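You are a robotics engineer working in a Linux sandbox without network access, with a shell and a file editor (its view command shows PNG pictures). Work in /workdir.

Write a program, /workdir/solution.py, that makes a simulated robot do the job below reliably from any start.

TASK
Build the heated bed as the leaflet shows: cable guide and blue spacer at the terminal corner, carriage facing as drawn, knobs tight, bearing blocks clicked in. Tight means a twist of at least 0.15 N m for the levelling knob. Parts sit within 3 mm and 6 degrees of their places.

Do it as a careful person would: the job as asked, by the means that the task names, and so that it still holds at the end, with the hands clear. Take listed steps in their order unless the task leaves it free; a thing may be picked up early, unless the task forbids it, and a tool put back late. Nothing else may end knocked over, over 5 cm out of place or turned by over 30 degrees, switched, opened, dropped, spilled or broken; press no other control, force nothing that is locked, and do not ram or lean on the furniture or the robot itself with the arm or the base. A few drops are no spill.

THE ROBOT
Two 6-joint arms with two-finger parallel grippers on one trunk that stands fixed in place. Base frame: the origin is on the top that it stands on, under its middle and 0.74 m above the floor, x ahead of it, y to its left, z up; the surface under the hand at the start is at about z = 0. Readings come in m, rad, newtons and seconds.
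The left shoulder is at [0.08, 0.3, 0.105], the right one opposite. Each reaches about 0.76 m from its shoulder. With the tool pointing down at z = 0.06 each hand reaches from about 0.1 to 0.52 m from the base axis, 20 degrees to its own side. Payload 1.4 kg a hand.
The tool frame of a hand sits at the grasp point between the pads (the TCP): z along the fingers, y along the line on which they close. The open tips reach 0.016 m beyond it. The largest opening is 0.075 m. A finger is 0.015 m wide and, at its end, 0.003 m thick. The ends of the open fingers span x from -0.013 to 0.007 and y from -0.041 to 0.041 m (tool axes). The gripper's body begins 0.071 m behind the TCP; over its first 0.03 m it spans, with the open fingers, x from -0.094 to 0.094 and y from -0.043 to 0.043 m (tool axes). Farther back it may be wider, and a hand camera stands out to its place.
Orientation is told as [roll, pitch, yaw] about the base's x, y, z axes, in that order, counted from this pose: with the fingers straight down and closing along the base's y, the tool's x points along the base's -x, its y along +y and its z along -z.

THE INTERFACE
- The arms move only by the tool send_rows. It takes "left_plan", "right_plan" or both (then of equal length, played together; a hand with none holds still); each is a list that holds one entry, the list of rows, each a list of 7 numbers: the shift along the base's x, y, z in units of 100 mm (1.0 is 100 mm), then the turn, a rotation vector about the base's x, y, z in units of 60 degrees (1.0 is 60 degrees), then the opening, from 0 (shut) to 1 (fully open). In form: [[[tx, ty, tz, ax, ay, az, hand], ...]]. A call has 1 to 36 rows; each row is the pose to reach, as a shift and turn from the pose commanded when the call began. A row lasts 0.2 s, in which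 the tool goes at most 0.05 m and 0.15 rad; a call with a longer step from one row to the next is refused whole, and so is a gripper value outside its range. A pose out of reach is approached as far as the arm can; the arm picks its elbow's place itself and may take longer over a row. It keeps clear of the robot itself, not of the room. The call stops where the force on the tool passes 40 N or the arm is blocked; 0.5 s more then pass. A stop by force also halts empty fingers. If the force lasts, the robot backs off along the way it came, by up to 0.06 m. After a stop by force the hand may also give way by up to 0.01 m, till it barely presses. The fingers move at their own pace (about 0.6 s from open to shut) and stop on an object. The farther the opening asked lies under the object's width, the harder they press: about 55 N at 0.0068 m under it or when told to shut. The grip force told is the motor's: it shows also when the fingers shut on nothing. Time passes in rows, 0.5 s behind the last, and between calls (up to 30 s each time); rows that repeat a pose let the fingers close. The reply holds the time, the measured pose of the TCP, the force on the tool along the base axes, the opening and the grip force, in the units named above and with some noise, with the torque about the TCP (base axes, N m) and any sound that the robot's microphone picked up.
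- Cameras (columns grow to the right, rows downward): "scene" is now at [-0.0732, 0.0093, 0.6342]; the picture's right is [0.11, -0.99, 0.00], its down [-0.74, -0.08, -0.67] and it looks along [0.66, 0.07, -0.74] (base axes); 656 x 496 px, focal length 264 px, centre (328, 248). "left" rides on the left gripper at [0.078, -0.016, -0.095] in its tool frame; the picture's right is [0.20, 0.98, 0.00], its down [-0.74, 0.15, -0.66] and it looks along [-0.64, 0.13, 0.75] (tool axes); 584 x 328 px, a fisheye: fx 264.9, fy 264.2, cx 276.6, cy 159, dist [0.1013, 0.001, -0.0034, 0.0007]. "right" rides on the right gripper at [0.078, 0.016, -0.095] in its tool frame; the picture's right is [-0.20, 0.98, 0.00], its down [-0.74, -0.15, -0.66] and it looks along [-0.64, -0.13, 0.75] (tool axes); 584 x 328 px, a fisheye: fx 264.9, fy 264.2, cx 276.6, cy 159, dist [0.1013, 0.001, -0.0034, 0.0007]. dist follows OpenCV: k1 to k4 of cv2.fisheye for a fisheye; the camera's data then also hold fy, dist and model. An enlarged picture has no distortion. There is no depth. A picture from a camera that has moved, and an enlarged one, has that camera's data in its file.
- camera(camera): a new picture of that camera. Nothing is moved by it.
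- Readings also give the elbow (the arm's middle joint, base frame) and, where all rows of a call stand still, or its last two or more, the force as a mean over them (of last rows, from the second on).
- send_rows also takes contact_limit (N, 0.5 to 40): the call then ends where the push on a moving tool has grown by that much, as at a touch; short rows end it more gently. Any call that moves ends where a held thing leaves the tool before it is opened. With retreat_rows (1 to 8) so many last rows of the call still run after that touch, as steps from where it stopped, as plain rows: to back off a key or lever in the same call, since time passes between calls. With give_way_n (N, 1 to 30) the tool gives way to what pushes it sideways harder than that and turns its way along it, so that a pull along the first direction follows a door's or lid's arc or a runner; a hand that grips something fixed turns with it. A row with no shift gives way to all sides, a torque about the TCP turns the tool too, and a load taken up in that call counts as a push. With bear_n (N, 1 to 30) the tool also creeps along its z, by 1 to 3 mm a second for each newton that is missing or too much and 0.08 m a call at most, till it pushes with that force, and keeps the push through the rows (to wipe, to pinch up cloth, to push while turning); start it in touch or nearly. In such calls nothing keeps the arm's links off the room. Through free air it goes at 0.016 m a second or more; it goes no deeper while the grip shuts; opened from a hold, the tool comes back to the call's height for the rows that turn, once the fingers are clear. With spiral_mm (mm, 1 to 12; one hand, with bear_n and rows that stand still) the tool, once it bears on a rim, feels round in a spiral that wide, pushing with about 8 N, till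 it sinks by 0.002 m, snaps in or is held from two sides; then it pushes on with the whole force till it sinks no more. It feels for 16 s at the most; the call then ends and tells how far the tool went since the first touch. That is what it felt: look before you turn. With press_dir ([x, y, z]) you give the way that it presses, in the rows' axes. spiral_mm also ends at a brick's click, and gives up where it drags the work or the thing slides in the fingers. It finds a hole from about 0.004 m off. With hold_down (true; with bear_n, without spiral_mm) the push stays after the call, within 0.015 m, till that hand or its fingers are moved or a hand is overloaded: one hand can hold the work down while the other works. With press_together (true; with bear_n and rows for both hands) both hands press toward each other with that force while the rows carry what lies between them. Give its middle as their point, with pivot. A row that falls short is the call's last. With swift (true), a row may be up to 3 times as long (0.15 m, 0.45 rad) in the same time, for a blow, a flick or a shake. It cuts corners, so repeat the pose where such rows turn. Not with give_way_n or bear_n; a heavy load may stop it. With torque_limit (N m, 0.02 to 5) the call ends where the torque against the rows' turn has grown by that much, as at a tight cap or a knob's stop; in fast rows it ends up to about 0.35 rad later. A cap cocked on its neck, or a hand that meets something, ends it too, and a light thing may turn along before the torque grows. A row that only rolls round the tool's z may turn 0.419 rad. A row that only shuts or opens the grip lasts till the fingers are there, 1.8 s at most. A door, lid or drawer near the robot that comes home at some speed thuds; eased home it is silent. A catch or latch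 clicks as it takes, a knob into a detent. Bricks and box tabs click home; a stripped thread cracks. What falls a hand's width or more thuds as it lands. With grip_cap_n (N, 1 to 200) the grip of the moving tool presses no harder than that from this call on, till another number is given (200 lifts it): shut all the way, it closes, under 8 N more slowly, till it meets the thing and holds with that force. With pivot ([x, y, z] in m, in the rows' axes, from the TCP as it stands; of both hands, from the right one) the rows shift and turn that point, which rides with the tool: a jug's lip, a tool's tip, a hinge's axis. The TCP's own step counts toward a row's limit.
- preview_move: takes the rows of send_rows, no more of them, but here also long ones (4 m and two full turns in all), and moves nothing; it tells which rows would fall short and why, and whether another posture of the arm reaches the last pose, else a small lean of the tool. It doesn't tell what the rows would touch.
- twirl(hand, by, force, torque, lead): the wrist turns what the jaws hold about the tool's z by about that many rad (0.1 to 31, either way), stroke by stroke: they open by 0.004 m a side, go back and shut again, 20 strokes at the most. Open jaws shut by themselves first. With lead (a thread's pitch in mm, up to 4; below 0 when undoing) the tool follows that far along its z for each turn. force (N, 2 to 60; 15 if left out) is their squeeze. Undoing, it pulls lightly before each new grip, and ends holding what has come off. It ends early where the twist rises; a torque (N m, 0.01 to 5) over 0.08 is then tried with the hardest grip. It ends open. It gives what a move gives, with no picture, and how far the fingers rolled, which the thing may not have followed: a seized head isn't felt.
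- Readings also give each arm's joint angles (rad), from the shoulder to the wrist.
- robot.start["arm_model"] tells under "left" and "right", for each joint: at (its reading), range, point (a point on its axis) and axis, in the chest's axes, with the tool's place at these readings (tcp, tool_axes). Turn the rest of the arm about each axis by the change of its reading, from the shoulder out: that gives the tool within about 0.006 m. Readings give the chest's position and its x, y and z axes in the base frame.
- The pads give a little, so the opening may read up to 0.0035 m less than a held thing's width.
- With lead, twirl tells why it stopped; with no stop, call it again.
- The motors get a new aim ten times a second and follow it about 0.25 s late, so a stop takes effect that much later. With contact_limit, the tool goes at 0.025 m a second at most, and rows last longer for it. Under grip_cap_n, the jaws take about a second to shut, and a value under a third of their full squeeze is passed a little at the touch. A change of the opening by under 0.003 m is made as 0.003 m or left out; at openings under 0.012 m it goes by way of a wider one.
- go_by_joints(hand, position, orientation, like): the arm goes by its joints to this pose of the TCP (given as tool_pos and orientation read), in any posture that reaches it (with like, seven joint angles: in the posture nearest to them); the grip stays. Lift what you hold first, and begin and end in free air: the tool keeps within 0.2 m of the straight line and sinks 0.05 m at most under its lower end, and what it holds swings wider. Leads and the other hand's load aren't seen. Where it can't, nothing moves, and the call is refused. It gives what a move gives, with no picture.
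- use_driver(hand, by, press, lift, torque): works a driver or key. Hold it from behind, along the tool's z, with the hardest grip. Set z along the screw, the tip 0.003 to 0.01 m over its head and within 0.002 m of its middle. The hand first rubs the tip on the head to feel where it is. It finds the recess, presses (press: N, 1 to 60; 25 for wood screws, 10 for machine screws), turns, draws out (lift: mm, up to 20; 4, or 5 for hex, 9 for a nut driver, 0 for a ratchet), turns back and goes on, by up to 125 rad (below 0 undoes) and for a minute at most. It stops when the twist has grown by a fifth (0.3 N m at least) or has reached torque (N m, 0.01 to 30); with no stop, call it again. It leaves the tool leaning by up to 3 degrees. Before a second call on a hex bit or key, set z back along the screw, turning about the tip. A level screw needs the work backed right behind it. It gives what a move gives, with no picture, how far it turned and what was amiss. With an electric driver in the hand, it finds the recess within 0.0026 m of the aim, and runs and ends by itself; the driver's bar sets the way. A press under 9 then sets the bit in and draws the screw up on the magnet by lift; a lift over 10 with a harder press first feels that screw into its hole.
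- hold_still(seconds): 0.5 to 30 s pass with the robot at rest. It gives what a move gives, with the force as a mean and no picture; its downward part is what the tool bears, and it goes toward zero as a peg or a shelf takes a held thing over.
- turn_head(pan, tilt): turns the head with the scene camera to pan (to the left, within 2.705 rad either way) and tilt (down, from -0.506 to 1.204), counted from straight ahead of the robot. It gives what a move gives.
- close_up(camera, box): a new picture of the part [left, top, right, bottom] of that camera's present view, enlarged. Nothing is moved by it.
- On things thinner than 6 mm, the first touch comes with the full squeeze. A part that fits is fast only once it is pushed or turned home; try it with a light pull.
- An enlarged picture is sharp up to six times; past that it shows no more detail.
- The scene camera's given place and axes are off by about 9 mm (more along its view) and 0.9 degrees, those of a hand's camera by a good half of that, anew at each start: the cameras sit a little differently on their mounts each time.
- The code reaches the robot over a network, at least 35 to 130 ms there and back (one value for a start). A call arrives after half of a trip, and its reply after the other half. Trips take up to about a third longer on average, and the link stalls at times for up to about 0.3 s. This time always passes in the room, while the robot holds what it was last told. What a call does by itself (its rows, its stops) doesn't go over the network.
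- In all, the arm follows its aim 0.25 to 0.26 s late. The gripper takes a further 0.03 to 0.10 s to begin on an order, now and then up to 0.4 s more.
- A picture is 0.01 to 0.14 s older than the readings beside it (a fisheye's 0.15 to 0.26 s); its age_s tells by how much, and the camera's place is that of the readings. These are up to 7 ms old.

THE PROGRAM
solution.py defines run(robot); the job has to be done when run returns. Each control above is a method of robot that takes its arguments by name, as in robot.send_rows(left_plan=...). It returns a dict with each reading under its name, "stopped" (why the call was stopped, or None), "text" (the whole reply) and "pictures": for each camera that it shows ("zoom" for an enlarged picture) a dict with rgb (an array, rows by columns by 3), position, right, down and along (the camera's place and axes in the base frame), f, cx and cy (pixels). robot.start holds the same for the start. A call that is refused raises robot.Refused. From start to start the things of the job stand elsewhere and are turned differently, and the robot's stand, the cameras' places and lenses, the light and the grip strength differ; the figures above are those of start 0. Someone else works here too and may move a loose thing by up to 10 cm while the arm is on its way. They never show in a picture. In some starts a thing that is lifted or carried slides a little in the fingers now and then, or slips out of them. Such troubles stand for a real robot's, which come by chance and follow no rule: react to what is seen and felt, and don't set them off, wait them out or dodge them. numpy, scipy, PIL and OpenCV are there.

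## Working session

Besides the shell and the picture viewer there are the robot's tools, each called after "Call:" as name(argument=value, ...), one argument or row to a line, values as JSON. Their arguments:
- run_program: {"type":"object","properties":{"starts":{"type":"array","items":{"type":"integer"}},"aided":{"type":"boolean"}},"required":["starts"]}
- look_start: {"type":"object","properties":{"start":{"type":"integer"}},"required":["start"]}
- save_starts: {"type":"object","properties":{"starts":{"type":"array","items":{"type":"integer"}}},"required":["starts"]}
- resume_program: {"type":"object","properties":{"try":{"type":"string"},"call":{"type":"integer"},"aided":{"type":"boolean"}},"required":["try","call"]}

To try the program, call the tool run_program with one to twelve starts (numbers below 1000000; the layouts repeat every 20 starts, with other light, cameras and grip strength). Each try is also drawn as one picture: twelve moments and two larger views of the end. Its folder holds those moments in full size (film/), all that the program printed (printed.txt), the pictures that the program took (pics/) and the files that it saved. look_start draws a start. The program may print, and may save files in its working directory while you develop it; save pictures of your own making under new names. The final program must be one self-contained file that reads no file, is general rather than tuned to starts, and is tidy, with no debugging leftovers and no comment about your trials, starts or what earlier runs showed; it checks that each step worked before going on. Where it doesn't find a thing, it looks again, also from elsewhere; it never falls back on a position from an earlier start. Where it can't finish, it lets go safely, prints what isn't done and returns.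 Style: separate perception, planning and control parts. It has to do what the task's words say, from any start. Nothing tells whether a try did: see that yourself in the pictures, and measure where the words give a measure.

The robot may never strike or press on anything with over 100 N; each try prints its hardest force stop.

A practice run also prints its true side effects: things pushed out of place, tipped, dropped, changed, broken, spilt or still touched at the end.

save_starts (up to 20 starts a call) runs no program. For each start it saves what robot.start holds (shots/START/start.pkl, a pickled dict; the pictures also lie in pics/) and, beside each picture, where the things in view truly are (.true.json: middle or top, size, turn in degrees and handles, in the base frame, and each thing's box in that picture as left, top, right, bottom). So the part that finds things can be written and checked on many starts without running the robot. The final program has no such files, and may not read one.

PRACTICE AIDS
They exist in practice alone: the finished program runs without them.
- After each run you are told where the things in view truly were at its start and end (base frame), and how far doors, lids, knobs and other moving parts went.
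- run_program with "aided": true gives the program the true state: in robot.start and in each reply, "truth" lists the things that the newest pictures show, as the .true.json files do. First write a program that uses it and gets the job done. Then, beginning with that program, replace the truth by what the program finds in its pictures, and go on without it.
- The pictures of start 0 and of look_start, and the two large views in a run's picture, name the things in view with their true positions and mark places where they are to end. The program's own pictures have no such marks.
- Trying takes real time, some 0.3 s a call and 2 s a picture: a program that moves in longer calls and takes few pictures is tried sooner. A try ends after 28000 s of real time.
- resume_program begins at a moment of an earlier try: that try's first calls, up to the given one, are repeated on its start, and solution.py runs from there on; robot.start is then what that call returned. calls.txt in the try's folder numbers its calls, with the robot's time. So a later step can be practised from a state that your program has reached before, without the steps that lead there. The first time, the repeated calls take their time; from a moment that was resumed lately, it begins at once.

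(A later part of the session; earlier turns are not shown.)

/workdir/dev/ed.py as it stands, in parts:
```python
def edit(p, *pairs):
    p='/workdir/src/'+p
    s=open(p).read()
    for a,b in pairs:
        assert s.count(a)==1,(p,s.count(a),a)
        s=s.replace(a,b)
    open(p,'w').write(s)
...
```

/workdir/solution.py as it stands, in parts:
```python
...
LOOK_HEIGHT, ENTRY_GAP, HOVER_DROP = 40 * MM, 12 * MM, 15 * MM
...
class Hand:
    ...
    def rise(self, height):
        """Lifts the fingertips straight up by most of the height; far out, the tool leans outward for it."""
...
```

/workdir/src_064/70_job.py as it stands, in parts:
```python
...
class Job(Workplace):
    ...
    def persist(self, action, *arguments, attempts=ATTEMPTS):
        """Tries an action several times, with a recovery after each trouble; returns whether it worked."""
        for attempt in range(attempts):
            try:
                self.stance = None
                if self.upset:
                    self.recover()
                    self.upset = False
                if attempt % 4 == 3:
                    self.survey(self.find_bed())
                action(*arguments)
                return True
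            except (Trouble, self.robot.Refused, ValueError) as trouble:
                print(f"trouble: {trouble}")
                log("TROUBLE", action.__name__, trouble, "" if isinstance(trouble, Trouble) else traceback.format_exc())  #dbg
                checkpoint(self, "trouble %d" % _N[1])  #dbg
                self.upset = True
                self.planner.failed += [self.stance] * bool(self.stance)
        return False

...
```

```bash
cd /workdir && cat src/60_hand.py
```

```text
# ----------------------------------------------------------------------------
# Control
# ----------------------------------------------------------------------------

FULL_OPENING = 75 * MM
ROW_SHIFT, ROW_TURN, MOST_ROWS = 40 * MM, 0.142, 36
TOUCH, SHORTFALL = 5.5, 20 * MM
WIDE_VIEW, PICTURE_AGE = [70, 0, 490, 260], 0.26
# Half the backlash of each joint; the weight of the arm holds the second and third to one side.
PLAY = np.array([0.17, 0, 0, 0.08, 0.13, 0.15]) * DEG
# How far each motor trails its command through friction, and how much more for each metre of reach.
DRAG, DRAG_BY_REACH = np.array([[0.26, 0.27, 0.48, 0.58, 0.55, 0.38], [0, 1.25, 0, 0, 0, 0]]) * DEG


def read_pose(reading, side):
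    rotation = Rotation.from_euler("xyz", reading[side + "_orientation"]).as_matrix()
    return pose(reading[side + "_tool_pos"], rotation=rotation @ FINGERS_DOWN)


class Hand:
    """One arm with its gripper and camera, commanded in calibrated coordinates.

    Three sets of angles are kept: the aim that the motors were given, the motors
    as they read, and the joints, which follow the motors with some backlash.
    """

    def __init__(self, robot, side):
        self.robot, self.side = robot, side
        self.lens = {key: value for key, value in robot.start["pictures"][side].items() if key != "rgb"}
        mount = invert(read_pose(robot.start, side)) @ camera_pose(self.lens)
        self.arm = Arm(robot.start["arm_model"][side], np.array(robot.start["chest position"]), mount)
        self.gains = white_balance(robot.start["pictures"][side]["rgb"][:120, 150:420])
        self.opening, self.load, self.parked, self.snaps = FULL_OPENING, None, False, 0
        self.joints, self.sag = self.arm.home, np.zeros(6)
        self.note(robot.start)
        self.aim = self.motors

    def note(self, reply):
        """Takes in the readings of a reply."""
        self.reply = reply  #dbg
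        self.snaps += "snap" in str(reply.get("heard"))
        self.width = reply[self.side + "_gripper_width"]
        self.force = np.array(reply[self.side + "_contact_force"])
        self.twist = reply[self.side + "_ft_torque"][2]
        self.motors = np.array(reply[self.side + "_joint angles"])[JOINTS]
        self.sharpen(read_pose(reply, self.side))

    def sharpen(self, read_tool):
        """Refines the motors' rounded readings by the tool's read pose."""
        tool = self.arm.true_tool(self.motors) @ invert(self.arm.read_tool(self.motors)) @ read_tool
        self.motors = self.arm.solve(tool, self.motors)[0][0]
        self.joints = np.clip(self.joints, self.motors - PLAY, self.motors + PLAY)

    @property
    def tool(self):
        return self.arm.true_tool(self.joints)

    @property
    def camera(self):
        return self.tool @ self.arm.mount

    @property
    def tips(self):
        return apply(self.tool, FINGER_TIP * UP)

    def holds(self):
        """Whether the fingers are still on their load."""
        return bool(self.load) and self.width > 0.5 * self.load.width and self.opening == 0

    def own_solids(self):
        """The fingers in the camera's frame."""
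        return placed(fingers(self.width), invert(self.arm.mount))

    def picture(self, points=None):
        """The wide view, or a close-up of points on the bench, taken while the arm is at rest."""
        view = WIDE_VIEW if points is None else fisheye_box(self.lens, apply(invert(self.camera), points))
        for _ in range(3):
            before = self.tool
            time.sleep(PICTURE_AGE)
            picture = Picture(self.robot.close_up(camera=self.side, box=view)["pictures"]["zoom"], self.gains)
            self.sharpen(picture.read_pose @ invert(self.arm.read_mount))
            if np.linalg.norm(difference(self.tool, before)[:3]) < 0.4 * MM:
                break
        return picture

    def rows(self, aims):
        """The plan for a list of aims; its turns run on past half a turn without a jump."""
        start, rows, last = self.arm.read_tool(self.aim), [], np.zeros(3)
        for tool in self.arm.read_tool(np.array(aims)):
            shift, turn = np.split(difference(tool, start), 2)
            last = min(turn, turn - 2 * np.pi * unit(turn), key=lambda other: np.linalg.norm(other - last))
            rows.append(np.r_[shift / 0.1, last / (60 * DEG), self.opening / FULL_OPENING].tolist())
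        return {self.side + "_plan": [rows]}

    def send(self, aims, **options):
        """Sends one row for each aim; returns why the call was stopped, if it was."""
        try:
            reply = self.robot.send_rows(**self.rows(aims), **options)
        except self.robot.Refused as refusal:
            raise Trouble(f"the {self.side} hand's move was refused: {refusal}") from refusal
        self.note(reply)
        miss = difference(self.arm.read_tool(aims[-1]), self.arm.read_tool(self.motors))
        behind = np.linalg.norm(miss * np.repeat([1, 0.2], 3))
        # Far behind its aim with nothing in the way, the arm has given that aim up.
        held_back = "out of reach" in reply["text"] or behind > 0.12 and np.linalg.norm(self.force) < 14
        stopped = reply["stopped"] or ("the arm fell short" if held_back and behind > SHORTFALL else None)
        self.aim = self.motors if stopped or held_back else aims[-1]
        trace(self, aims, options)  #dbg
        return stopped

    def permits(self, postures):
        """Whether the robot would let the arm go through these postures."""
        ahead = np.r_[postures[0][0], self.arm.home[1:5], postures[0][5]]
        try:
            text = self.robot.preview_move(**self.rows([*np.linspace(self.aim, ahead, 4)[1:], *postures]))["text"]
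        except self.robot.Refused:
            return False
        short = re.search(r"fall short: row ([\d, ]+)", text)
        log("      preview", pstr(self.arm.true_tool(postures[-1])), text[:150])  #dbg
        return not short or max(map(int, re.findall(r"\d+", short[1]))) <= 3

    def drag(self, joints):
        return DRAG + DRAG_BY_REACH * ground_gap(self.arm.read_tool(joints), pose(self.arm.foot))

    def next_aim(self, aim, joints, target):
        """The aim that takes the joints on to a target.

        It leads each joint by its backlash and friction.  On a short way, where
        that lead is already there, the joint sticks and is pushed harder.
        """
        way, band = target - joints, PLAY + self.drag(target)
        sense, short = np.sign(way) * (abs(way) > 0.03 * DEG), abs(way).max() < 2.5 * DEG
        led = target + self.sag + sense * band * np.where(abs(way) < 0.5 * DEG, 0.8, 1)
        pushed = aim + 0.65 * way
        if short:
            return np.where(sense * (led - pushed) > 0, led, pushed)
        return np.where(sense, led, np.clip(pushed, led - band, led + band))

    def line(self, start, end, pace):
        """The aims, one for each row, on the way from one aim to another."""
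        probe = self.arm.read_tool(np.linspace(start, end, 9))
        steps = np.array([difference(b, a) for a, b in zip(probe, probe[1:])])
        longest = np.maximum(np.linalg.norm(steps[:, :3], axis=1) / ROW_SHIFT,
                             np.linalg.norm(steps[:, 3:], axis=1) / ROW_TURN).max()
        return list(np.linspace(start, end, 2 + int(8 * longest / pace))[1:])

    def follow(self, path, hold=0, pace=1.0, **options):
        """Moves along rows of joint angles; returns why it was stopped, if it was."""
        aims = [self.aim]
        for joints, target in zip([self.joints, *path], path):
            aims += self.line(aims[-1], self.next_aim(aims[-1], joints, target), pace)
        aims += aims[-1:] * hold
        for first in range(1, len(aims), MOST_ROWS):
            stopped = self.send(aims[first:first + MOST_ROWS], **options)
            if stopped:
                return stopped
        self.sag += 0.5 * (abs(target - joints) > 2 * DEG) * (target - self.joints)
        return None

    def move(self, path, **options):
        """Moves along rows of joint angles, where nothing should be met."""
        stopped = self.follow(path, **options)
        if stopped:
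            raise Trouble(f"the {self.side} hand was stopped: {stopped}")

    def shift(self, change, **options):
        """Moves the tool by a shift and a turn."""
        count = 1 + int(np.linalg.norm(change[:3]) / (25 * MM))
        tools = [advanced(self.tool, change * share) for share in np.arange(1, count + 1) / count]
        self.move(self.arm.postures(tools, self.joints), **options)

    def go(self, goal, **options):
        """Moves straight to a pose near by."""
        self.shift(difference(goal, self.tool), **options)

    def rise(self, height):
        """Lifts the fingertips straight up by most of the height; far out, the tool leans outward for it."""
        axis, tips = np.cross(unit((self.tool[:3, 3] - self.arm.foot) * [1, 1, 0]), UP), pose(FINGER_TIP * UP)
        goals = np.array([advanced(self.tool @ tips, np.r_[share * height * UP, lean * DEG * axis]) @ invert(tips)
                          for share in (1, 0.7) for lean in (0, 2, 4, 7, 10, 15, 20, -5, -10)])
        room = self.arm.solve(goals, self.joints)[1]
        goal = goals[np.argmax(room >= min(0.04, room.max()))]
        for _ in range(3):
            if difference(goal, self.tool)[2] > 4 * MM:
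                self.go(goal)

    def centre(self, goal, tolerance, calls, points=FINGER_TIP * UP, slack=np.inf):
        """Brings points of the tool over their goals, and to within slack of their height; returns whether they are."""
        for call in range(calls + 1):
            miss = difference(goal, self.tool)
            aside = np.linalg.norm((apply(goal, points) - apply(self.tool, points))[..., :2], axis=-1).max()
            if abs(miss[2]) < slack or miss[2] < 0 and self.force[2] > TOUCH:
                miss[2] = 0
            if aside < tolerance and not miss[2] or call == calls:
                return aside < tolerance and not miss[2]
            self.shift(miss)

    def lower(self, goal, step, push=TOUCH, play=0.0):
        """Sinks in steps to the goal, keeping over it within play; returns False if it meets something first."""
        for _ in range(40):
            miss = difference(goal, self.tool)
            if miss[2] > -0.7 * MM:
                return True
            if self.force[2] > push:
                break
            aside = miss[:2] - unit(miss[:2]) * min(play, np.linalg.norm(miss[:2]))
            self.shift(np.r_[aside, max(-step, min(miss[2], -1.5 * MM)), miss[3:]])
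        return False

    def press(self, goal, push):
        """Presses down harder and harder, keeping the goal's bearing; returns whether something snapped in."""
        before = self.snaps
        for _ in range(30):
            miss = difference(goal, self.tool)
            aside = miss[:2] - unit(miss[:2]) * min(MM, np.linalg.norm(miss[:2]))
            target = advanced(self.tool, np.r_[aside, -6 * MM, miss[3:]])
            stopped = self.send([self.aim + self.arm.postures(target, self.joints)[0] - self.joints])
            if stopped or self.snaps > before or self.force[2] > push:
                break
        self.relax()
        return self.snaps > before

    def relax(self):
        """Aims the motors at where they are, so that the tool presses on nothing."""
        self.send(self.line(self.aim, self.motors + self.sag, 0.6))

    def grip(self, opening, **options):
        """Sets the fingers' opening and waits for them."""
        self.opening = float(np.clip(opening, 0, FULL_OPENING))
        self.send([self.aim], **options)


class Head:
    """The scene camera; its error on the mount is taken from a sight of the bed."""

    def __init__(self, robot):
        self.robot, self.error, self.gains = robot, np.eye(4), None

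    def turn(self, pan, tilt):
        self.robot.turn_head(pan=float(pan), tilt=float(tilt))

    def wide(self):
        data = self.robot.camera(camera="scene")["pictures"]["scene"]
        if self.gains is None:
            plain = Picture(data, np.ones(3))
            cells = apply(invert(plain.read_pose), bench_grid())
            self.gains = white_balance(plain.colours(plain.pixels(cells))[plain.shows(cells)])
        return Picture(data, self.gains)

    def zoom(self, wide, middle, times):
        """A close-up around a pixel of the wide picture."""
        half = wide.size / times / 2
        middle = np.clip(middle, half, wide.size - half)
        view = [int(value) for value in np.r_[middle - half, middle + half]]
        return Picture(self.robot.close_up(camera="scene", box=view)["pictures"]["zoom"], self.gains)

    def camera(self, picture):
        return picture.read_pose @ self.error
```

```bash
cd /workdir && grep -nE "^(leg|sweep|CHECKPOINT|TROUBLE)|STALL|threaded|seat |pressed|down " runs/065_start554/log.txt | cut -c1-150 | sed -n 1,48p; echo; grep -n "force on the tool\|stopped in row" runs/065_start416/log.txt | grep -v "torque grew" | cut -c1-260; echo; grep -n -B8 "TROUBLE" runs/065_start425/log.txt | cut -c1-200
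```

```text
50:CHECKPOINT prepared calls 46 time 57.80 real 65
54:leg cable guide right -90 8.00 [337.2 -171.0 -0.0 | 105.0 0.0] relay [214.3 -92.6 0.0 | 150.0 0.0] 0.91 0.94
69:CHECKPOINT held cable guide calls 61 time 84.20 real 90
85:leg cable guide left 90 8.00 [214.7 -92.6 0.0 | 150.3 0.0]  [291.7 135.4 4.0 | -16.4 0.0] 0.78 -0.15
100:CHECKPOINT held cable guide calls 89 time 116.10 real 117
124:  threaded cable guide 1.60 [-0.33  0.18 -2.82 -0.05 -0.11 -0.35]
131:  threaded cable guide 3.50 [-0.25  0.3  -6.87 -0.23 -0.33  0.03]
140:  down [-1.22 -0.31  0.39  0.25  0.06  0.11]
147:  seat cable guide [-0.22  0.39 -0.03  0.27  0.63 -0.13] 0.94
148:CHECKPOINT cable guide calls 127 time 148.50 real 159
153:leg blue spacer right 0 -24.00 [146.4 -281.9 0.0 | 0.0 0.0] relay [210.0 -100.0 0.0 | -30.0 0.0] 0.02 -0.10
175:CHECKPOINT held blue spacer calls 143 time 167.80 real 176
192:leg blue spacer left 0 8.00 [210.8 -99.0 0.0 | -30.0 0.0]  [290.6 137.1 8.0 | -106.4 0.0] 0.93 -0.34
206:CHECKPOINT held blue spacer calls 173 time 200.90 real 205
229:  STALL [  0.49  -0.07 -24.52]
253:  threaded blue spacer 1.60 [ 2.97  1.03 -0.57 -0.09  2.14 -0.19]
254:  STALL [  0.22   2.64 -23.49]
273:  STALL [ -0.58   0.46 -25.06]
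287:  STALL [ -0.44   1.12 -25.41]
306:  STALL [ -1.24   0.48 -25.33]
330:  STALL [ -1.09   1.14 -25.01]
350:  STALL [ -0.96   1.44 -25.05]
368:  STALL [ -1.54   1.51 -25.4 ]
370:TROUBLE install the blue spacer does not go on 
371:CHECKPOINT trouble 309 calls 309 time 303.20 real 340
401:leg blue spacer right 0 22.00 [210.2 -100.0 0.0 | 0.0 0.0]  [291.0 134.7 8.0 | 73.5 0.0] 0.68 -0.53
413:CHECKPOINT held blue spacer calls 351 time 340.90 real 395
446:  threaded blue spacer 1.60 [ 1.29 -1.13  0.18  0.05 -0.13 -0.14]
447:  STALL [ -0.52  -0.61 -23.89]
477:  threaded blue spacer 1.60 [-3.38  0.52 -0.43 -1.32 12.24  0.05]
478:  STALL [ -0.44  -0.73 -21.84]
510:  STALL [ -0.7   -1.51 -24.59]
534:  threaded blue spacer 1.60 [-0.59 -0.11 -3.93 -0.22 -1.02 -0.37]
543:  threaded blue spacer 3.50 [-0.44 -0.37 -7.79 -0.27 -1.12 -0.39]
546:  down [ -0.13  -1.19 -16.93  -0.15   0.2    0.08]
552:  threaded blue spacer 3.00 [-0.98 -0.74 -9.52 -0.85 -0.09 -0.43]
558:  seat blue spacer [-0.27 -0.21  0.32  0.3   0.08 -0.  ] 0.99
559:CHECKPOINT blue spacer calls 466 time 424.10 real 523
562:leg orange spacer 1 left 0 15.00 [129.5 -96.7 -0.0 | 0.0 0.0]  [455.0 87.8 4.0 | -31.0 0.0] 0.84 0.23
575:CHECKPOINT held orange spacer 1 calls 482 time 449.60 real 548
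597:  threaded orange spacer 1 1.60 [-0.88 -0.58 -4.13  0.29  0.24  0.07]
604:  threaded orange spacer 1 3.50 [ 0.23 -0.42 -8.    0.37  0.25 -0.22]
609:  down [ 1.04 -0.72  0.59 -0.05  0.12  0.23]
616:  seat orange spacer 1 [-0.69 -0.    0.05  0.13 -0.26  0.  ] 0.94
617:CHECKPOINT orange spacer 1 calls 514 time 471.10 real 595
618:leg orange spacer 3 right 0 8.00 [428.9 -159.3 -0.0 | 0.0 0.0]  [244.4 -31.2 4.0 | 59.2 0.0] 0.92 0.32
631:CHECKPOINT held orange spacer 3 calls 527 time 490.90 real 612
657:  threaded orange spacer 3 1.60 [-0.43 -0.01 -2.96 -0.07 -0.06 -0.14]

1521:   .1228 t1352.1 r n1 lag[0. 0. 0. 0. 0. 0.] at[347.2  75.6  51.4] y8.0 F[-1.1 -1.5  2.5] w31.0/33 Tz0.04  stopped in row 1 (right hand): the force on the tool passed its limit at 40 N (the reading ['heard: snap']

1510-   .1171 t1379.3 r n2 lag[ 0.4  2.8 -5.3  3.2  0.4 -0.2] at[341.  150.6  68.7] y75.5 F[-5.7 -8.6 -2.4] w21.0/33 Tz-0.01   
1511-  fit bearing block ['d550'] [340.2 152.0 44.3 | -16.7 0.9] -> [340.3 152.1 44.6 | -17.4 2.1] 0.63 132 [0.07 0.12 0.09]
1512-  fit bearing block ['d551'] [340.2 152.0 44.3 | -16.7 0.9] -> [339.6 151.8 41.5 | -15.3 10.0] 0.66 107 [0.02 0.18 0.08]
1513-  fit bearing block ['d552'] [340.2 152.0 40.3 | -16.7 0.9] -> [339.6 151.7 41.5 | -15.4 10.3] 0.65 104 [0.02 0.18 0.08]
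1514-  fit bearing block ['d553'] [340.2 152.0 47.3 | -16.7 0.9] -> [340.4 152.3 44.5 | -17.3 2.6] 0.60 128 [0.07 0.13 0.1 ]
1515-  in tool [6.8 0.2 23.9 | -88.8 160.2] -> [6.6 0.1 23.6 | -88.1 161.4] [ 0.1   0.13  0.29  1.23 -0.11 -0.68]
1516-  fit heated bed ['d554'] [306.3 164.0 0.0 | -16.6 0.0] -> [306.1 164.0 1.2 | -16.5 0.4] 0.99 251 [0.2  0.05 0.08]
1517-  fit heated bed ['d555', 'd556'] [306.1 164.0 1.2 | -16.5 0.4] -> [306.3 163.9 1.1 | -16.4 0.4] 0.98 469 [0.07 0.04 0.05]
1518:TROUBLE install a pose is out of the arm's reach 
```

```bash
cd /workdir && grep -l Traceback runs/0[4-6]*/log.txt 2>/dev/null | tr '\n' ' '; grep -h -A0 -E "^[A-Za-z]*Error" runs/0[3-6]*/log.txt 2>/dev/null | cut -c1-120 | sort | uniq -c; grep -n "\.remove(" src/*.py; cat src/50_plan.py
```

```text
runs/049_start140/log.txt runs/049_start142/log.txt runs/049_start146/log.txt       3 --
      3 AttributeError: 'NoneType' object has no attribute 'take'
      1 UnboundLocalError: cannot access local variable 'target' where it is not associated with a value
src/35_bench.py:119:                    self.loose.remove(part)
src/70_job.py:526:            self.bench.mounted.remove(slot)
src/70_job.py:538:            self.bench.mounted.remove(slot)
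src/70_job.py:547:            self.bench.loose.remove(leg.part)
src/70_job.py:678:                    undone.remove(slot)


class Cluster:
    """Solids packed for quick distance checks."""

    def __init__(self, solids):
        self.planes = np.vstack([solid.planes for solid in solids]).astype(np.float32)
        self.starts = np.cumsum([0] + [len(solid.planes) for solid in solids[:-1]])
        self.corners = np.vstack([solid.corners for solid in solids])
        ends = np.vstack([solid.corners[solid.seams] for solid in solids])
        self.points = np.vstack([self.corners] + [ends[:, 0] + share * (ends[:, 1] - ends[:, 0])
                                                  for share in (0.2, 0.4, 0.6, 0.8)])

    def distance(self, points):
        heights = self.planes[:, :3] @ points.T.astype(np.float32) + self.planes[:, 3:]
        return np.maximum.reduceat(heights, self.starts).min()

    def clearance(self, place, room):
        """A lower bound of the gap between these solids, at a pose, and those of the room."""
        return min(room.distance(apply(place, self.points)), self.distance(apply(invert(place), room.corners)))


@lru_cache(maxsize=None)
def hand_body(arm, opening):
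    return Cluster(fingers(opening) + arm.wrist)


def loaded_body(arm, opening, shape, in_tool):
    return Cluster(fingers(opening) + arm.wrist + placed(shape.rough, in_tool))


def slanted(length, width, yaws):
    """The width of a rectangle between fingers that close on it at each of the yaws."""
    return {yaw: length * abs(np.cos(yaw * DEG)) + width * abs(np.sin(yaw * DEG)) for yaw in yaws}


def spans(shape, yaws):
    """The openings (mm) in which a shape fits between fingers centred on its origin, at each of the yaws."""
    return {yaw: 2 * abs(apply(pose(yaw=-yaw * DEG), shape.corners)[:, 1]).max() / MM for yaw in yaws}


# How a shape is taken: where the fingertips come, the yaws of the tool with the width across (mm), the squeeze (N).
# The spare yaws only serve to move a part to a better spot; they grip higher up, and reach past its corners.
Grip = namedtuple("Grip", "point widths spare squeeze")
GRIPS = {
    GUIDE: Grip((0, 19.5, 5), {90: 18, -90: 18}, slanted(13, 18, range(-180, 180, 20)), 20),
    SHORT_SPACER: Grip((0, 0, 4), {0: 16}, {180: 16}, 4),
    TALL_SPACER: Grip((0, 0, 5.5), {0: 16}, {180: 16}, 4),
    CARRIAGE: Grip((0, 0, 11), {90: 16, -90: 16}, {}, 50),
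    KNOB: Grip((0, 0, 3.5), {0: 40}, {180: 40}, 25),
    BLOCK: Grip((0, 0, 11), {0: 32, 90: 22}, slanted(32, 22, np.r_[-84:0:7, 7:90:7]), 40),
}
GRIPS.update({shape: Grip((0, 0, shape.waist / MM - 6), spans(shape, (0, 180)),
                          spans(shape, [yaw for yaw in range(-165, 180, 15) if yaw]), 15) for shape in TIPPED_SHAPES})
TILTS = np.array([-35, -24, -12, 0, 8, 15, 22, 28, 35, 42, 50]) * DEG
# The tilts between which the gripper's slides and the camera keep clear of the table.
LOW_TILTS = (-35 * DEG, 45 * DEG)
TAKING_GAP, LEAVING_GAP = 14 * MM, 6 * MM
LOOK_HEIGHT, ENTRY_GAP, HOVER_DROP = 40 * MM, 12 * MM, 15 * MM
BESIDE_BODY, NEAR_BODY = 0.11, 0.24
SWEEP_STEP, SWEEP_OPENING, MOST_ROLL = 7.5 * DEG, 54 * MM, 108 * DEG

Hold = namedtuple("Hold", "arm yaw tilt")
Stance = namedtuple("Stance", "merit hold place tool")
Leg = namedtuple("Leg", "part take leave slot")
Sweep = namedtuple("Sweep", "merit hold tools")


def is_spare(shape, hold):
    return hold.yaw in GRIPS[shape].spare


def grasp_offset(shape, hold):
    """The tool's pose in the frame of the part that it holds."""
    lean, spare = np.sin(hold.tilt), is_spare(shape, hold)
    tip = GRIPS[shape].point + apply(pose(yaw=hold.yaw * DEG), [8 * lean * spare, 0, 5.5 * abs(lean) + 2.5 * spare])
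    return tool_pose(tip * MM, hold.yaw * DEG, hold.tilt) @ pose([-0.5 * MM, 0, -FINGER_TIP])


def grip_width(shape, hold):
    return {**GRIPS[shape].widths, **GRIPS[shape].spare}[hold.yaw] * MM


def twins(shape, place):
    """The poses in which a shape looks the same as in this one."""
    return np.array([place @ pose(yaw=yaw) for yaw in np.arange(0, 2 * np.pi - 0.01, shape.period or 15 * DEG)])


class Planner:
    """Chooses hands, grasps and ways.

    permits(arm, joints) asks the robot whether it can take these postures;
    failed lists the stances in which something went wrong.
    """

    def __init__(self, bench, arms, permits):
        self.bench, self.arms, self.permits = bench, arms, permits
        self.failed = []

    def obstacles(self, *without):
        turrets = [solid for arm in self.arms for solid in placed(TURRET, arm.base @ pose(arm.foot))]
        return self.bench.solids(*without) + placed(MAST, self.arms[0].base) + turrets

    def room(self, *without, near=None):
        solids = self.obstacles(*without)
        if near is not None:
            solids.sort(key=lambda solid: solid.distance(near))
            solids = solids[:1] + [solid for solid in solids[1:] if solid.distance(near) < 0.17]
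        return Cluster(solids)

    def distrust(self, arm, tools):
        """How often something went wrong in poses like each of these."""
        return sum((np.linalg.norm(tools[:, :3, 3] - stance.tool[:3, 3], axis=1) < 0.02)
                   & (np.linalg.norm(tools[:, :3, :3] - stance.tool[:3, :3], axis=(1, 2)) < 0.45)
                   for stance in self.failed if stance.hold.arm is arm) + np.zeros(len(tools))

    def ease(self, shape, hold, places, rise):
        """The merit of having the part at each place in this hold, -inf where the arm can't lift it by rise."""
        tools = places @ grasp_offset(shape, hold)
        joints, room = hold.arm.solve(tools)
        room = np.minimum(room, hold.arm.solve(raised(tools, rise), joints)[1])
        merit = np.minimum(room, 0.3) / 0.3 - 0.2 * abs(joints[:, 5]) - 1.5 * abs(hold.tilt - 10 * DEG)
        merit -= 1.5 * is_spare(shape, hold) + self.distrust(hold.arm, tools)
        return np.where(room > JOINT_MARGIN, merit, -np.inf)

    def stances(self, shape, hold, places, gap, rise, room):
        """The best few ways to have the part at one of the places in this hold, the best first."""
        if ground_gap(places[0], pose(hold.arm.foot)) > 0.72:
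            return []
        merits = self.ease(shape, hold, places, rise)
        body, found = hand_body(hold.arm, grip_width(shape, hold) + gap), []
        behind_tips = body.corners[body.corners[:, 2] < 0]
        for index in np.argsort(-merits)[:np.isfinite(merits).sum()]:
            if len(found) >= 3 and found[2].merit >= merits[index]:
                break
            tool = places[index] @ grasp_offset(shape, hold)
            clearance = min(body.clearance(tool, room), body.clearance(raised(tool, rise), room),
                            apply(tool, behind_tips)[:, 2].min())
            if clearance > 1.5 * MM:
                found.append(Stance(merits[index] - 2 * ramp(clearance, 8 * MM, 0), hold, places[index], tool))
                found.sort(key=lambda stance: -stance.merit)
        return found

    def holds(self, shape, spare=False):
        yaws = GRIPS[shape].spare if spare else GRIPS[shape].widths
        return [Hold(arm, yaw, tilt) for arm in self.arms for yaw in yaws for tilt in TILTS]

    def takes(self, part, holds, places):
        """The ways to take a part in the holds, as one of the twins of its pose."""
        room = self.room(part, near=part.pose[:3, 3])
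        return [stance for hold in holds
                for stance in self.stances(part.shape, hold, places, TAKING_GAP, LOOK_HEIGHT / 2, room)]

    def mountings(self, slot, *moved):
        """The ways to have a part in its slot once some loose parts are moved, with the tool near upright if it can."""
        seat = self.bench.bed @ slot.seat
        room = self.room(slot, *moved, near=seat[:3, 3])
        stances = [stance for hold in self.holds(slot.shape) for stance in
                   self.stances(slot.shape, hold, twins(slot.shape, seat), LEAVING_GAP, slot.entry + ENTRY_GAP, room)]
        return [stance for stance in stances if abs(stance.hold.tilt) < 30 * DEG] or stances

    def rightings(self, part):
        """The ways to have a tipped part on a free spot, turned back so far that it settles on its next face."""
        stances, spots = [], self.free_spots(part)
        for hold in self.holds(part.shape):
            turn = hold.tilt - LOW_TILTS[0] if hold.yaw else LOW_TILTS[1] - hold.tilt
            turn = min(turn, part.shape.angle)
            if turn < min(60 * DEG, part.shape.angle - 30 * DEG):
                continue
            back = turned([0, -turn, 0])
            back = raised(back, -apply(back, part.shape.corners)[:, 2].min())
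            found = []
            for spot in spots[np.linalg.norm(spots - hold.arm.foot, axis=1) < 0.5][:40:4]:
                places = np.array([pose(spot, yaw * DEG) @ back for yaw in range(0, 360, 30)])
                found += self.stances(part.shape, hold, places, TAKING_GAP, LOOK_HEIGHT, self.room(part, near=spot))[:1]
            shortfall = min(80 * DEG, part.shape.angle) - turn
            stances += [stance._replace(merit=stance.merit - 4 * shortfall) for stance in found]
        return stances

    def way_to_body(self, point):
        """The level way from a point to the nearest of the turrets and the mast."""
        ways = (np.array([arm.foot for arm in self.arms] + [np.zeros(3)]) - point) * [1, 1, 0]
        return ways[np.argmin(np.linalg.norm(ways, axis=1))]

    def way_out(self, tool):
        """The direction away from the robot's body for a pose right beside it, else nought."""
        way = self.way_to_body(tool[:3, 3])
        return -unit(way) * (np.linalg.norm(way) < BESIDE_BODY)

    def above(self, tool, height):
        """The pose at a height on the way down to the tool's, which keeps off the robot's body."""
        return pose(height * (UP + 0.3 * self.way_out(tool))) @ tool

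    def near_body(self, point, postures):
        return np.linalg.norm(self.way_to_body(point)) < NEAR_BODY or abs(postures[:, 0]).max() > 70 * DEG

    def allowed(self, stance, verdicts):
        """Whether the robot's own guard lets the arm take a stance; it is only asked near the robot's body."""
        key = id(stance)
        if key not in verdicts:
            arm, tool = stance.hold.arm, stance.tool
            astray = pose(unit(self.way_to_body(tool[:3, 3])) * 4 * MM - 8 * MM * UP) @ tool
            top = self.above(tool, LOOK_HEIGHT + HOVER_DROP)
            postures, room = arm.solve([top, raised(tool, LOOK_HEIGHT / 2), tool, astray])
            verdicts[key] = not self.near_body(tool[:3, 3], postures) or self.permits(arm, postures[room > 0])
        return verdicts[key]

    def first_allowed(self, choices):
        """Of (merit, stances, ...) tuples, the best one whose stances are all allowed."""
        verdicts = {}
        for choice in sorted(choices, key=lambda choice: -choice[0]):
            if len(verdicts) < 60 and all(self.allowed(stance, verdicts) for stance in choice[1]):
                return choice
        return None

    def leg(self, parts, slot):
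        """The next move of one of the parts, if any: to the slot if one of them is upright, else onto its feet."""
        in_way = [part for part in parts if ground_gap(part.pose, self.bench.bed @ slot.seat) < 2 * part.shape.radius]
        parts = in_way[:1] or parts
        upright = [part for part in parts if part.shape is slot.shape]
        leg = upright and self.leg_to(upright, self.mountings(slot, *in_way[:1]), slot)
        for part in parts:
            if not leg and part not in upright:
                leg = self.leg_to([part], self.rightings(part), None)
        return leg or None

    def leg_to(self, parts, leaves, slot):
        """A move of one of the parts to one of the stances, or else to a spot from which a hand can go on better."""
        def ways_to_take(spare):
            return [(part, take) for part in parts
                    for take in self.takes(part, self.holds(part.shape, spare), twins(part.shape, part.pose))]

        def direct(choices):
            best = self.first_allowed(choices)
            return best and Leg(best[2], *best[1], slot)

        best, takes = self.best_stance(leaves).merit, ways_to_take(False)
        choices = [(take.merit + 1.5 * leave.merit - ground_gap(take.place, leave.place), (take, leave), part)
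                   for part, take in takes for leave in leaves if take.hold == leave.hold]
        return (direct([choice for choice in choices if choice[0] > -4.5 and choice[1][1].merit > best - 1.1])
                or self.relay(takes + ways_to_take(True), [leave for leave in leaves if best - 1 < leave.merit <= best])
                or direct(choices))

    def amended(self, leg):
        """The leg for where its part has turned out to lie, or None if its hold does not serve there."""
        places = twins(leg.part.shape, leg.part.pose)
        nearest = np.argmin(np.linalg.norm(places - leg.take.place, axis=(1, 2)))
        for take in self.takes(leg.part, [leg.take.hold], places[[nearest]]):
            if take.merit > leg.take.merit - 1 and self.allowed(take, {}):
                return leg._replace(take=take)
        return None

    def best_stance(self, stances):
        best = self.first_allowed([(stance.merit, [stance]) for stance in stances])
        if not best:
            raise Trouble("no hand reaches the part's place")
        return best[1][0]

    def free_spots(self, part):
        """Places on the table with room for the part: the nearest first, but those by the mast last."""
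        solids = self.obstacles(part)
        spots = np.array([(x, y, 2 * MM) for x in np.arange(0.11, 0.5, 0.025) for y in np.arange(-0.45, 0.53, 0.025)])
        gaps = np.min([solid.distance(spots + height * UP) for solid in solids for height in (0, 0.02)], axis=0)
        spots = spots[gaps > part.shape.radius + (8 * MM if part.shape is CARRIAGE else 22 * MM)] * [1, 1, 0]
        by_mast = np.linalg.norm(spots, axis=1) < 0.19
        return spots[np.argsort(np.linalg.norm(spots - part.pose[:3, 3], axis=1) + by_mast)]

    def relay(self, takes, leaves):
        """A move to a free spot, at which one of the holds that serve the slot can take the part again."""
        choices = []
        leaves = sorted(leaves, key=lambda leave: -leave.merit)
        onwards = {leave.hold[:2]: leave for leave in reversed(leaves)}
        for arm in self.arms:
            first = self.first_allowed([(take.merit - ground_gap(take.place, leaves[0].place), [take], part)
                                        for part, take in takes if take.hold.arm is arm])
            if first:
                choices += [choice for onward in onwards.values()
                            for choice in self.relay_spots(first[2], first[1][0], onward)]
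        best = self.first_allowed(choices)
        return best and Leg(best[2], best[3], best[1][0], None)

    def relay_spots(self, part, take, onward):
        shape, spots = part.shape, self.free_spots(part)
        for hold in (take.hold, onward.hold):
            spots = spots[np.linalg.norm(spots - hold.arm.foot, axis=1) < 0.52]
        choices = []
        for spot in spots[:60:2]:
            places = np.array([pose(spot - apply(pose(yaw=yaw), shape.centre) * [1, 1, 0], yaw)
                               for yaw in np.arange(0, 360, 30) * DEG])
            merits, again = (self.ease(shape, stance.hold, places, LOOK_HEIGHT) for stance in (take, onward))
            turns = round(shape.period / (30 * DEG)) or 1
            merits += np.tile(again.reshape(-1, turns).max(0), 12 // turns)
            if np.isfinite(merits.max()):
                place, room = places[merits.argmax()], self.room(part, near=spot)
                pair = (self.stances(shape, take.hold, place[None], TAKING_GAP, LOOK_HEIGHT, room)[:1]
                        + self.stances(shape, onward.hold, twins(shape, place), TAKING_GAP, LOOK_HEIGHT, room)[:1])
                if len(pair) == 2:
                    way = ground_gap(part.pose, place) + ground_gap(place, onward.place)
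                    choices.append((sum(stance.merit for stance in (take, onward, *pair)) - 2 * way, pair, part, take))
            if len(choices) >= 8:
                break
        return choices

    def spot_for(self, part, take):
        """A stance in which a hand can set the part that it has taken on the table."""
        best = self.first_allowed(self.relay_spots(part, take, take))
        if not best:
            raise Trouble(f"no room to put the {part.shape.name} down")
        return best[1][0]

    def sweeps(self, place, hold, room):
        """The longest clockwise turn that a hand can give a knob, and its middle part."""
        tools = np.array([pose(yaw=-yaw) for yaw in np.arange(0, 2 * np.pi - 0.01, SWEEP_STEP)])
        tools = raised(tools @ grasp_offset(KNOB, hold), MM)
        joints, slack = hold.arm.solve(pose(place) @ tools)
        body, runs = hand_body(hold.arm, SWEEP_OPENING), [[]]
        free = (slack > JOINT_MARGIN) & (abs(joints[:, 5]) < MOST_ROLL)
        for index in np.roll(np.arange(len(tools)), -np.argmin(free)):
            if free[index] and body.clearance(pose(place) @ tools[index], room) > 2.5 * MM:
                runs[-1].append(index)
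            else:
                runs.append([])
        run = max(runs, key=len)
        return [Sweep(len(part) * SWEEP_STEP - 2 * np.ptp(joints[part, 1:3], axis=0).sum()
                      - self.distrust(hold.arm, pose(place) @ tools[part[:1]])[0], hold, tools[part])
                for part in (run, run[len(run) // 5:-(len(run) // 5)]) if len(part) > 6]

    def sweep(self, slot, place):
        """How to turn the knob of a slot: tool poses about it, far apart in yaw but close in the heavy joints."""
        room = self.room(slot, near=place)
        choices = [sweep for hold in self.holds(KNOB) if -15 * DEG < hold.tilt < 45 * DEG
                   for sweep in self.sweeps(place, hold, room)]
        for sweep in sorted(choices, key=lambda sweep: -sweep.merit):
            postures = sweep.hold.arm.solve(pose(place) @ sweep.tools)[0]
            if not self.near_body(place, postures) or self.permits(sweep.hold.arm, postures[::2]):
                return sweep
        raise Trouble(f"no hand has room to turn the {slot.name}")

    @staticmethod
    def lofted(arm, joints, body, height, radius=np.inf):
        """A posture near this one in which the hand is at least that high and at most that far out."""
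        tool = arm.true_tool(joints)
        out = (tool[:3, 3] - arm.foot) * [1, 1, 0]
        changes = sorted(product((0, 0.12, 0.25, 0.4), (0, 0.03, 0.07, 0.12, -0.04)),
                         key=lambda change: change[0] / 4 + abs(change[1]))
        tools = [advanced(tool, np.r_[-unit(out) * max(back, np.linalg.norm(out) - radius),
                                      lean * np.cross(unit(out), UP)]) for lean, back in changes]
        tools = [raised(tool, max(0, height - apply(tool, body.corners)[:, 2].min())) for tool in tools]
        postures, room = arm.solve(tools, joints)
        return postures[np.argmax(room > 0.03)] if room.max() > 0.03 else joints

    def ways(self, arm, start, goal, body):
        """Ways between two postures: first the low and direct ones, then ones by way of a random posture."""
        lofted = partial(self.lofted, arm, body=body)
        for radius, height in product((np.inf, 0.42, 0.28), (0.034, 0.046, 0.06, 0.08, 0.11)):
            ends = [lofted(joints, height=height, radius=radius) for joints in (start, goal)]
            yield [lofted(start, height=height), *ends, lofted(goal, height=height), goal]
        random = np.random.default_rng(0)
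        for _ in range(60):
            ends = [lofted(joints, height=random.uniform(0.045, 0.11)) for joints in (start, goal)]
            via = ends[0] + (ends[1] - ends[0]) * random.uniform(-0.2, 1.2, 6)
            via = np.clip(via + random.normal(0, [0.1, 0.2, 0.2, 0.1, 0, 0.4]), *(arm.limits + [0.1, -0.1]).T)
            yield [ends[0], lofted(via, height=0.06, radius=0.48), ends[1], goal]

    def route(self, arm, start, goal, body, without=None):
        """Waypoints of a way through free air, as low and as direct as the things around allow."""
        room = self.room(without)

        def clearance(joints):
            tool = arm.true_tool(joints)
            return min(body.clearance(tool, room), apply(tool, body.corners)[:, 2].min())

        wanted = min(14 * MM, clearance(start) - MM, clearance(goal) - MM)
        best = (-np.inf, None)
        for tried, path in enumerate(self.ways(arm, start, goal, body)):
            path = [b for a, b in zip([start] + path, path) if abs(b - a).max() > 1e-3] or [goal]
            gap = np.inf
            for a, b in zip([start] + path, path):
                for joints in np.linspace(a, b, 2 + int((abs(b - a) * [8, 6, 5, 3, 3, 2]).sum() * 2))[1:]:
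                    gap = min(gap, clearance(joints)) if gap > best[0] else gap
            best = max(best, (gap, path), key=lambda entry: entry[0])
            if best[0] >= (wanted if tried < 14 else min(wanted, 8 * MM)):
                break
        if best[0] < min(wanted, 2 * MM):
            raise Trouble("no clear way for the hand")
        return best[1]
```

```bash
cd /workdir/dev && cat > /tmp/e301.py <<'EOF'
from ed import *
edit('70_job.py',
("""            self.bench.mounted.remove(slot)
            hand.rise(slot.entry + ENTRY_GAP - height)""", """            self.bench.mounted.discard(slot)
            hand.rise(slot.entry + ENTRY_GAP - height)"""),
("""                return
            self.bench.mounted.remove(slot)
""", """                return
            self.bench.mounted.discard(slot)
"""),
("except (Trouble, self.robot.Refused, ValueError) as trouble:", "except (Trouble, self.robot.Refused, ValueError, LookupError) as trouble:"))
EOF
PYTHONPATH=$PYTHONPATH:. python3 /tmp/e301.py && cd .. && python3 dev/build.py final && python3 dev/lint.py | tail -6 | cut -c1-400; grep -nE "log\(|shot\(|trace\(|checkpoint|#dbg|#fin|open\(|truth|pickle|traceback" solution.py | head; head -40 solution.py; tail -12 solution.py; python3 -c "import ast;ast.parse(open('solution.py').read())" && cp solution.py final_066.py
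```

```text
2391 lines
unused obstacles in posture
unused turns in see_seat
unused place in see_knob
used once: []
unknown attrs: {'SPREADS'}
long lines: []
270:    return np.log((outer.mean(-1) + 8) / (inner.mean(-1) + 8))
"""Builds the heated bed of the leaflet with a two-armed robot.

The file has six parts:
  geometry    poses and convex solids
  models      shapes of the parts, the leaflet and the gripper
  perception  pictures, colour search and edge fitting
  planning    arm kinematics, calibration, clearances and grasps
  control     moving one hand in calibrated coordinates
  job         the steps of the leaflet, each with its check

Lengths are in metres and angles in radians unless a name or MM says otherwise.
A pose is a 4 x 4 matrix.  Every part has its origin in the middle of its
underside (the cable guide under its eye) and its z axis up.
"""
import re
import time
from collections import namedtuple
from contextlib import suppress
from copy import copy
from functools import lru_cache, partial
from itertools import product

import cv2
import numpy as np
from scipy.optimize import least_squares
from scipy.spatial import ConvexHull
from scipy.spatial.transform import Rotation

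MM = 1e-3
DEG = np.pi / 180
UP = np.array([0.0, 0.0, 1.0])


class Trouble(Exception):
    """A step did not work; the message says what was seen or felt."""


# ----------------------------------------------------------------------------
# Geometry
# ----------------------------------------------------------------------------
            with suppress(Trouble):
                if hand.load:
                    hand.lower(raised(hand.tool, -hand.tips[2]), 5 * MM)
                    hand.relax()
                    self.let_go(hand, SAFE_HEIGHT)


def run(robot):
    job = Job(robot)
    undone = job.build()
    job.leave()
    print("not done: " + ", ".join(undone) if undone else "the heated bed is built")
```

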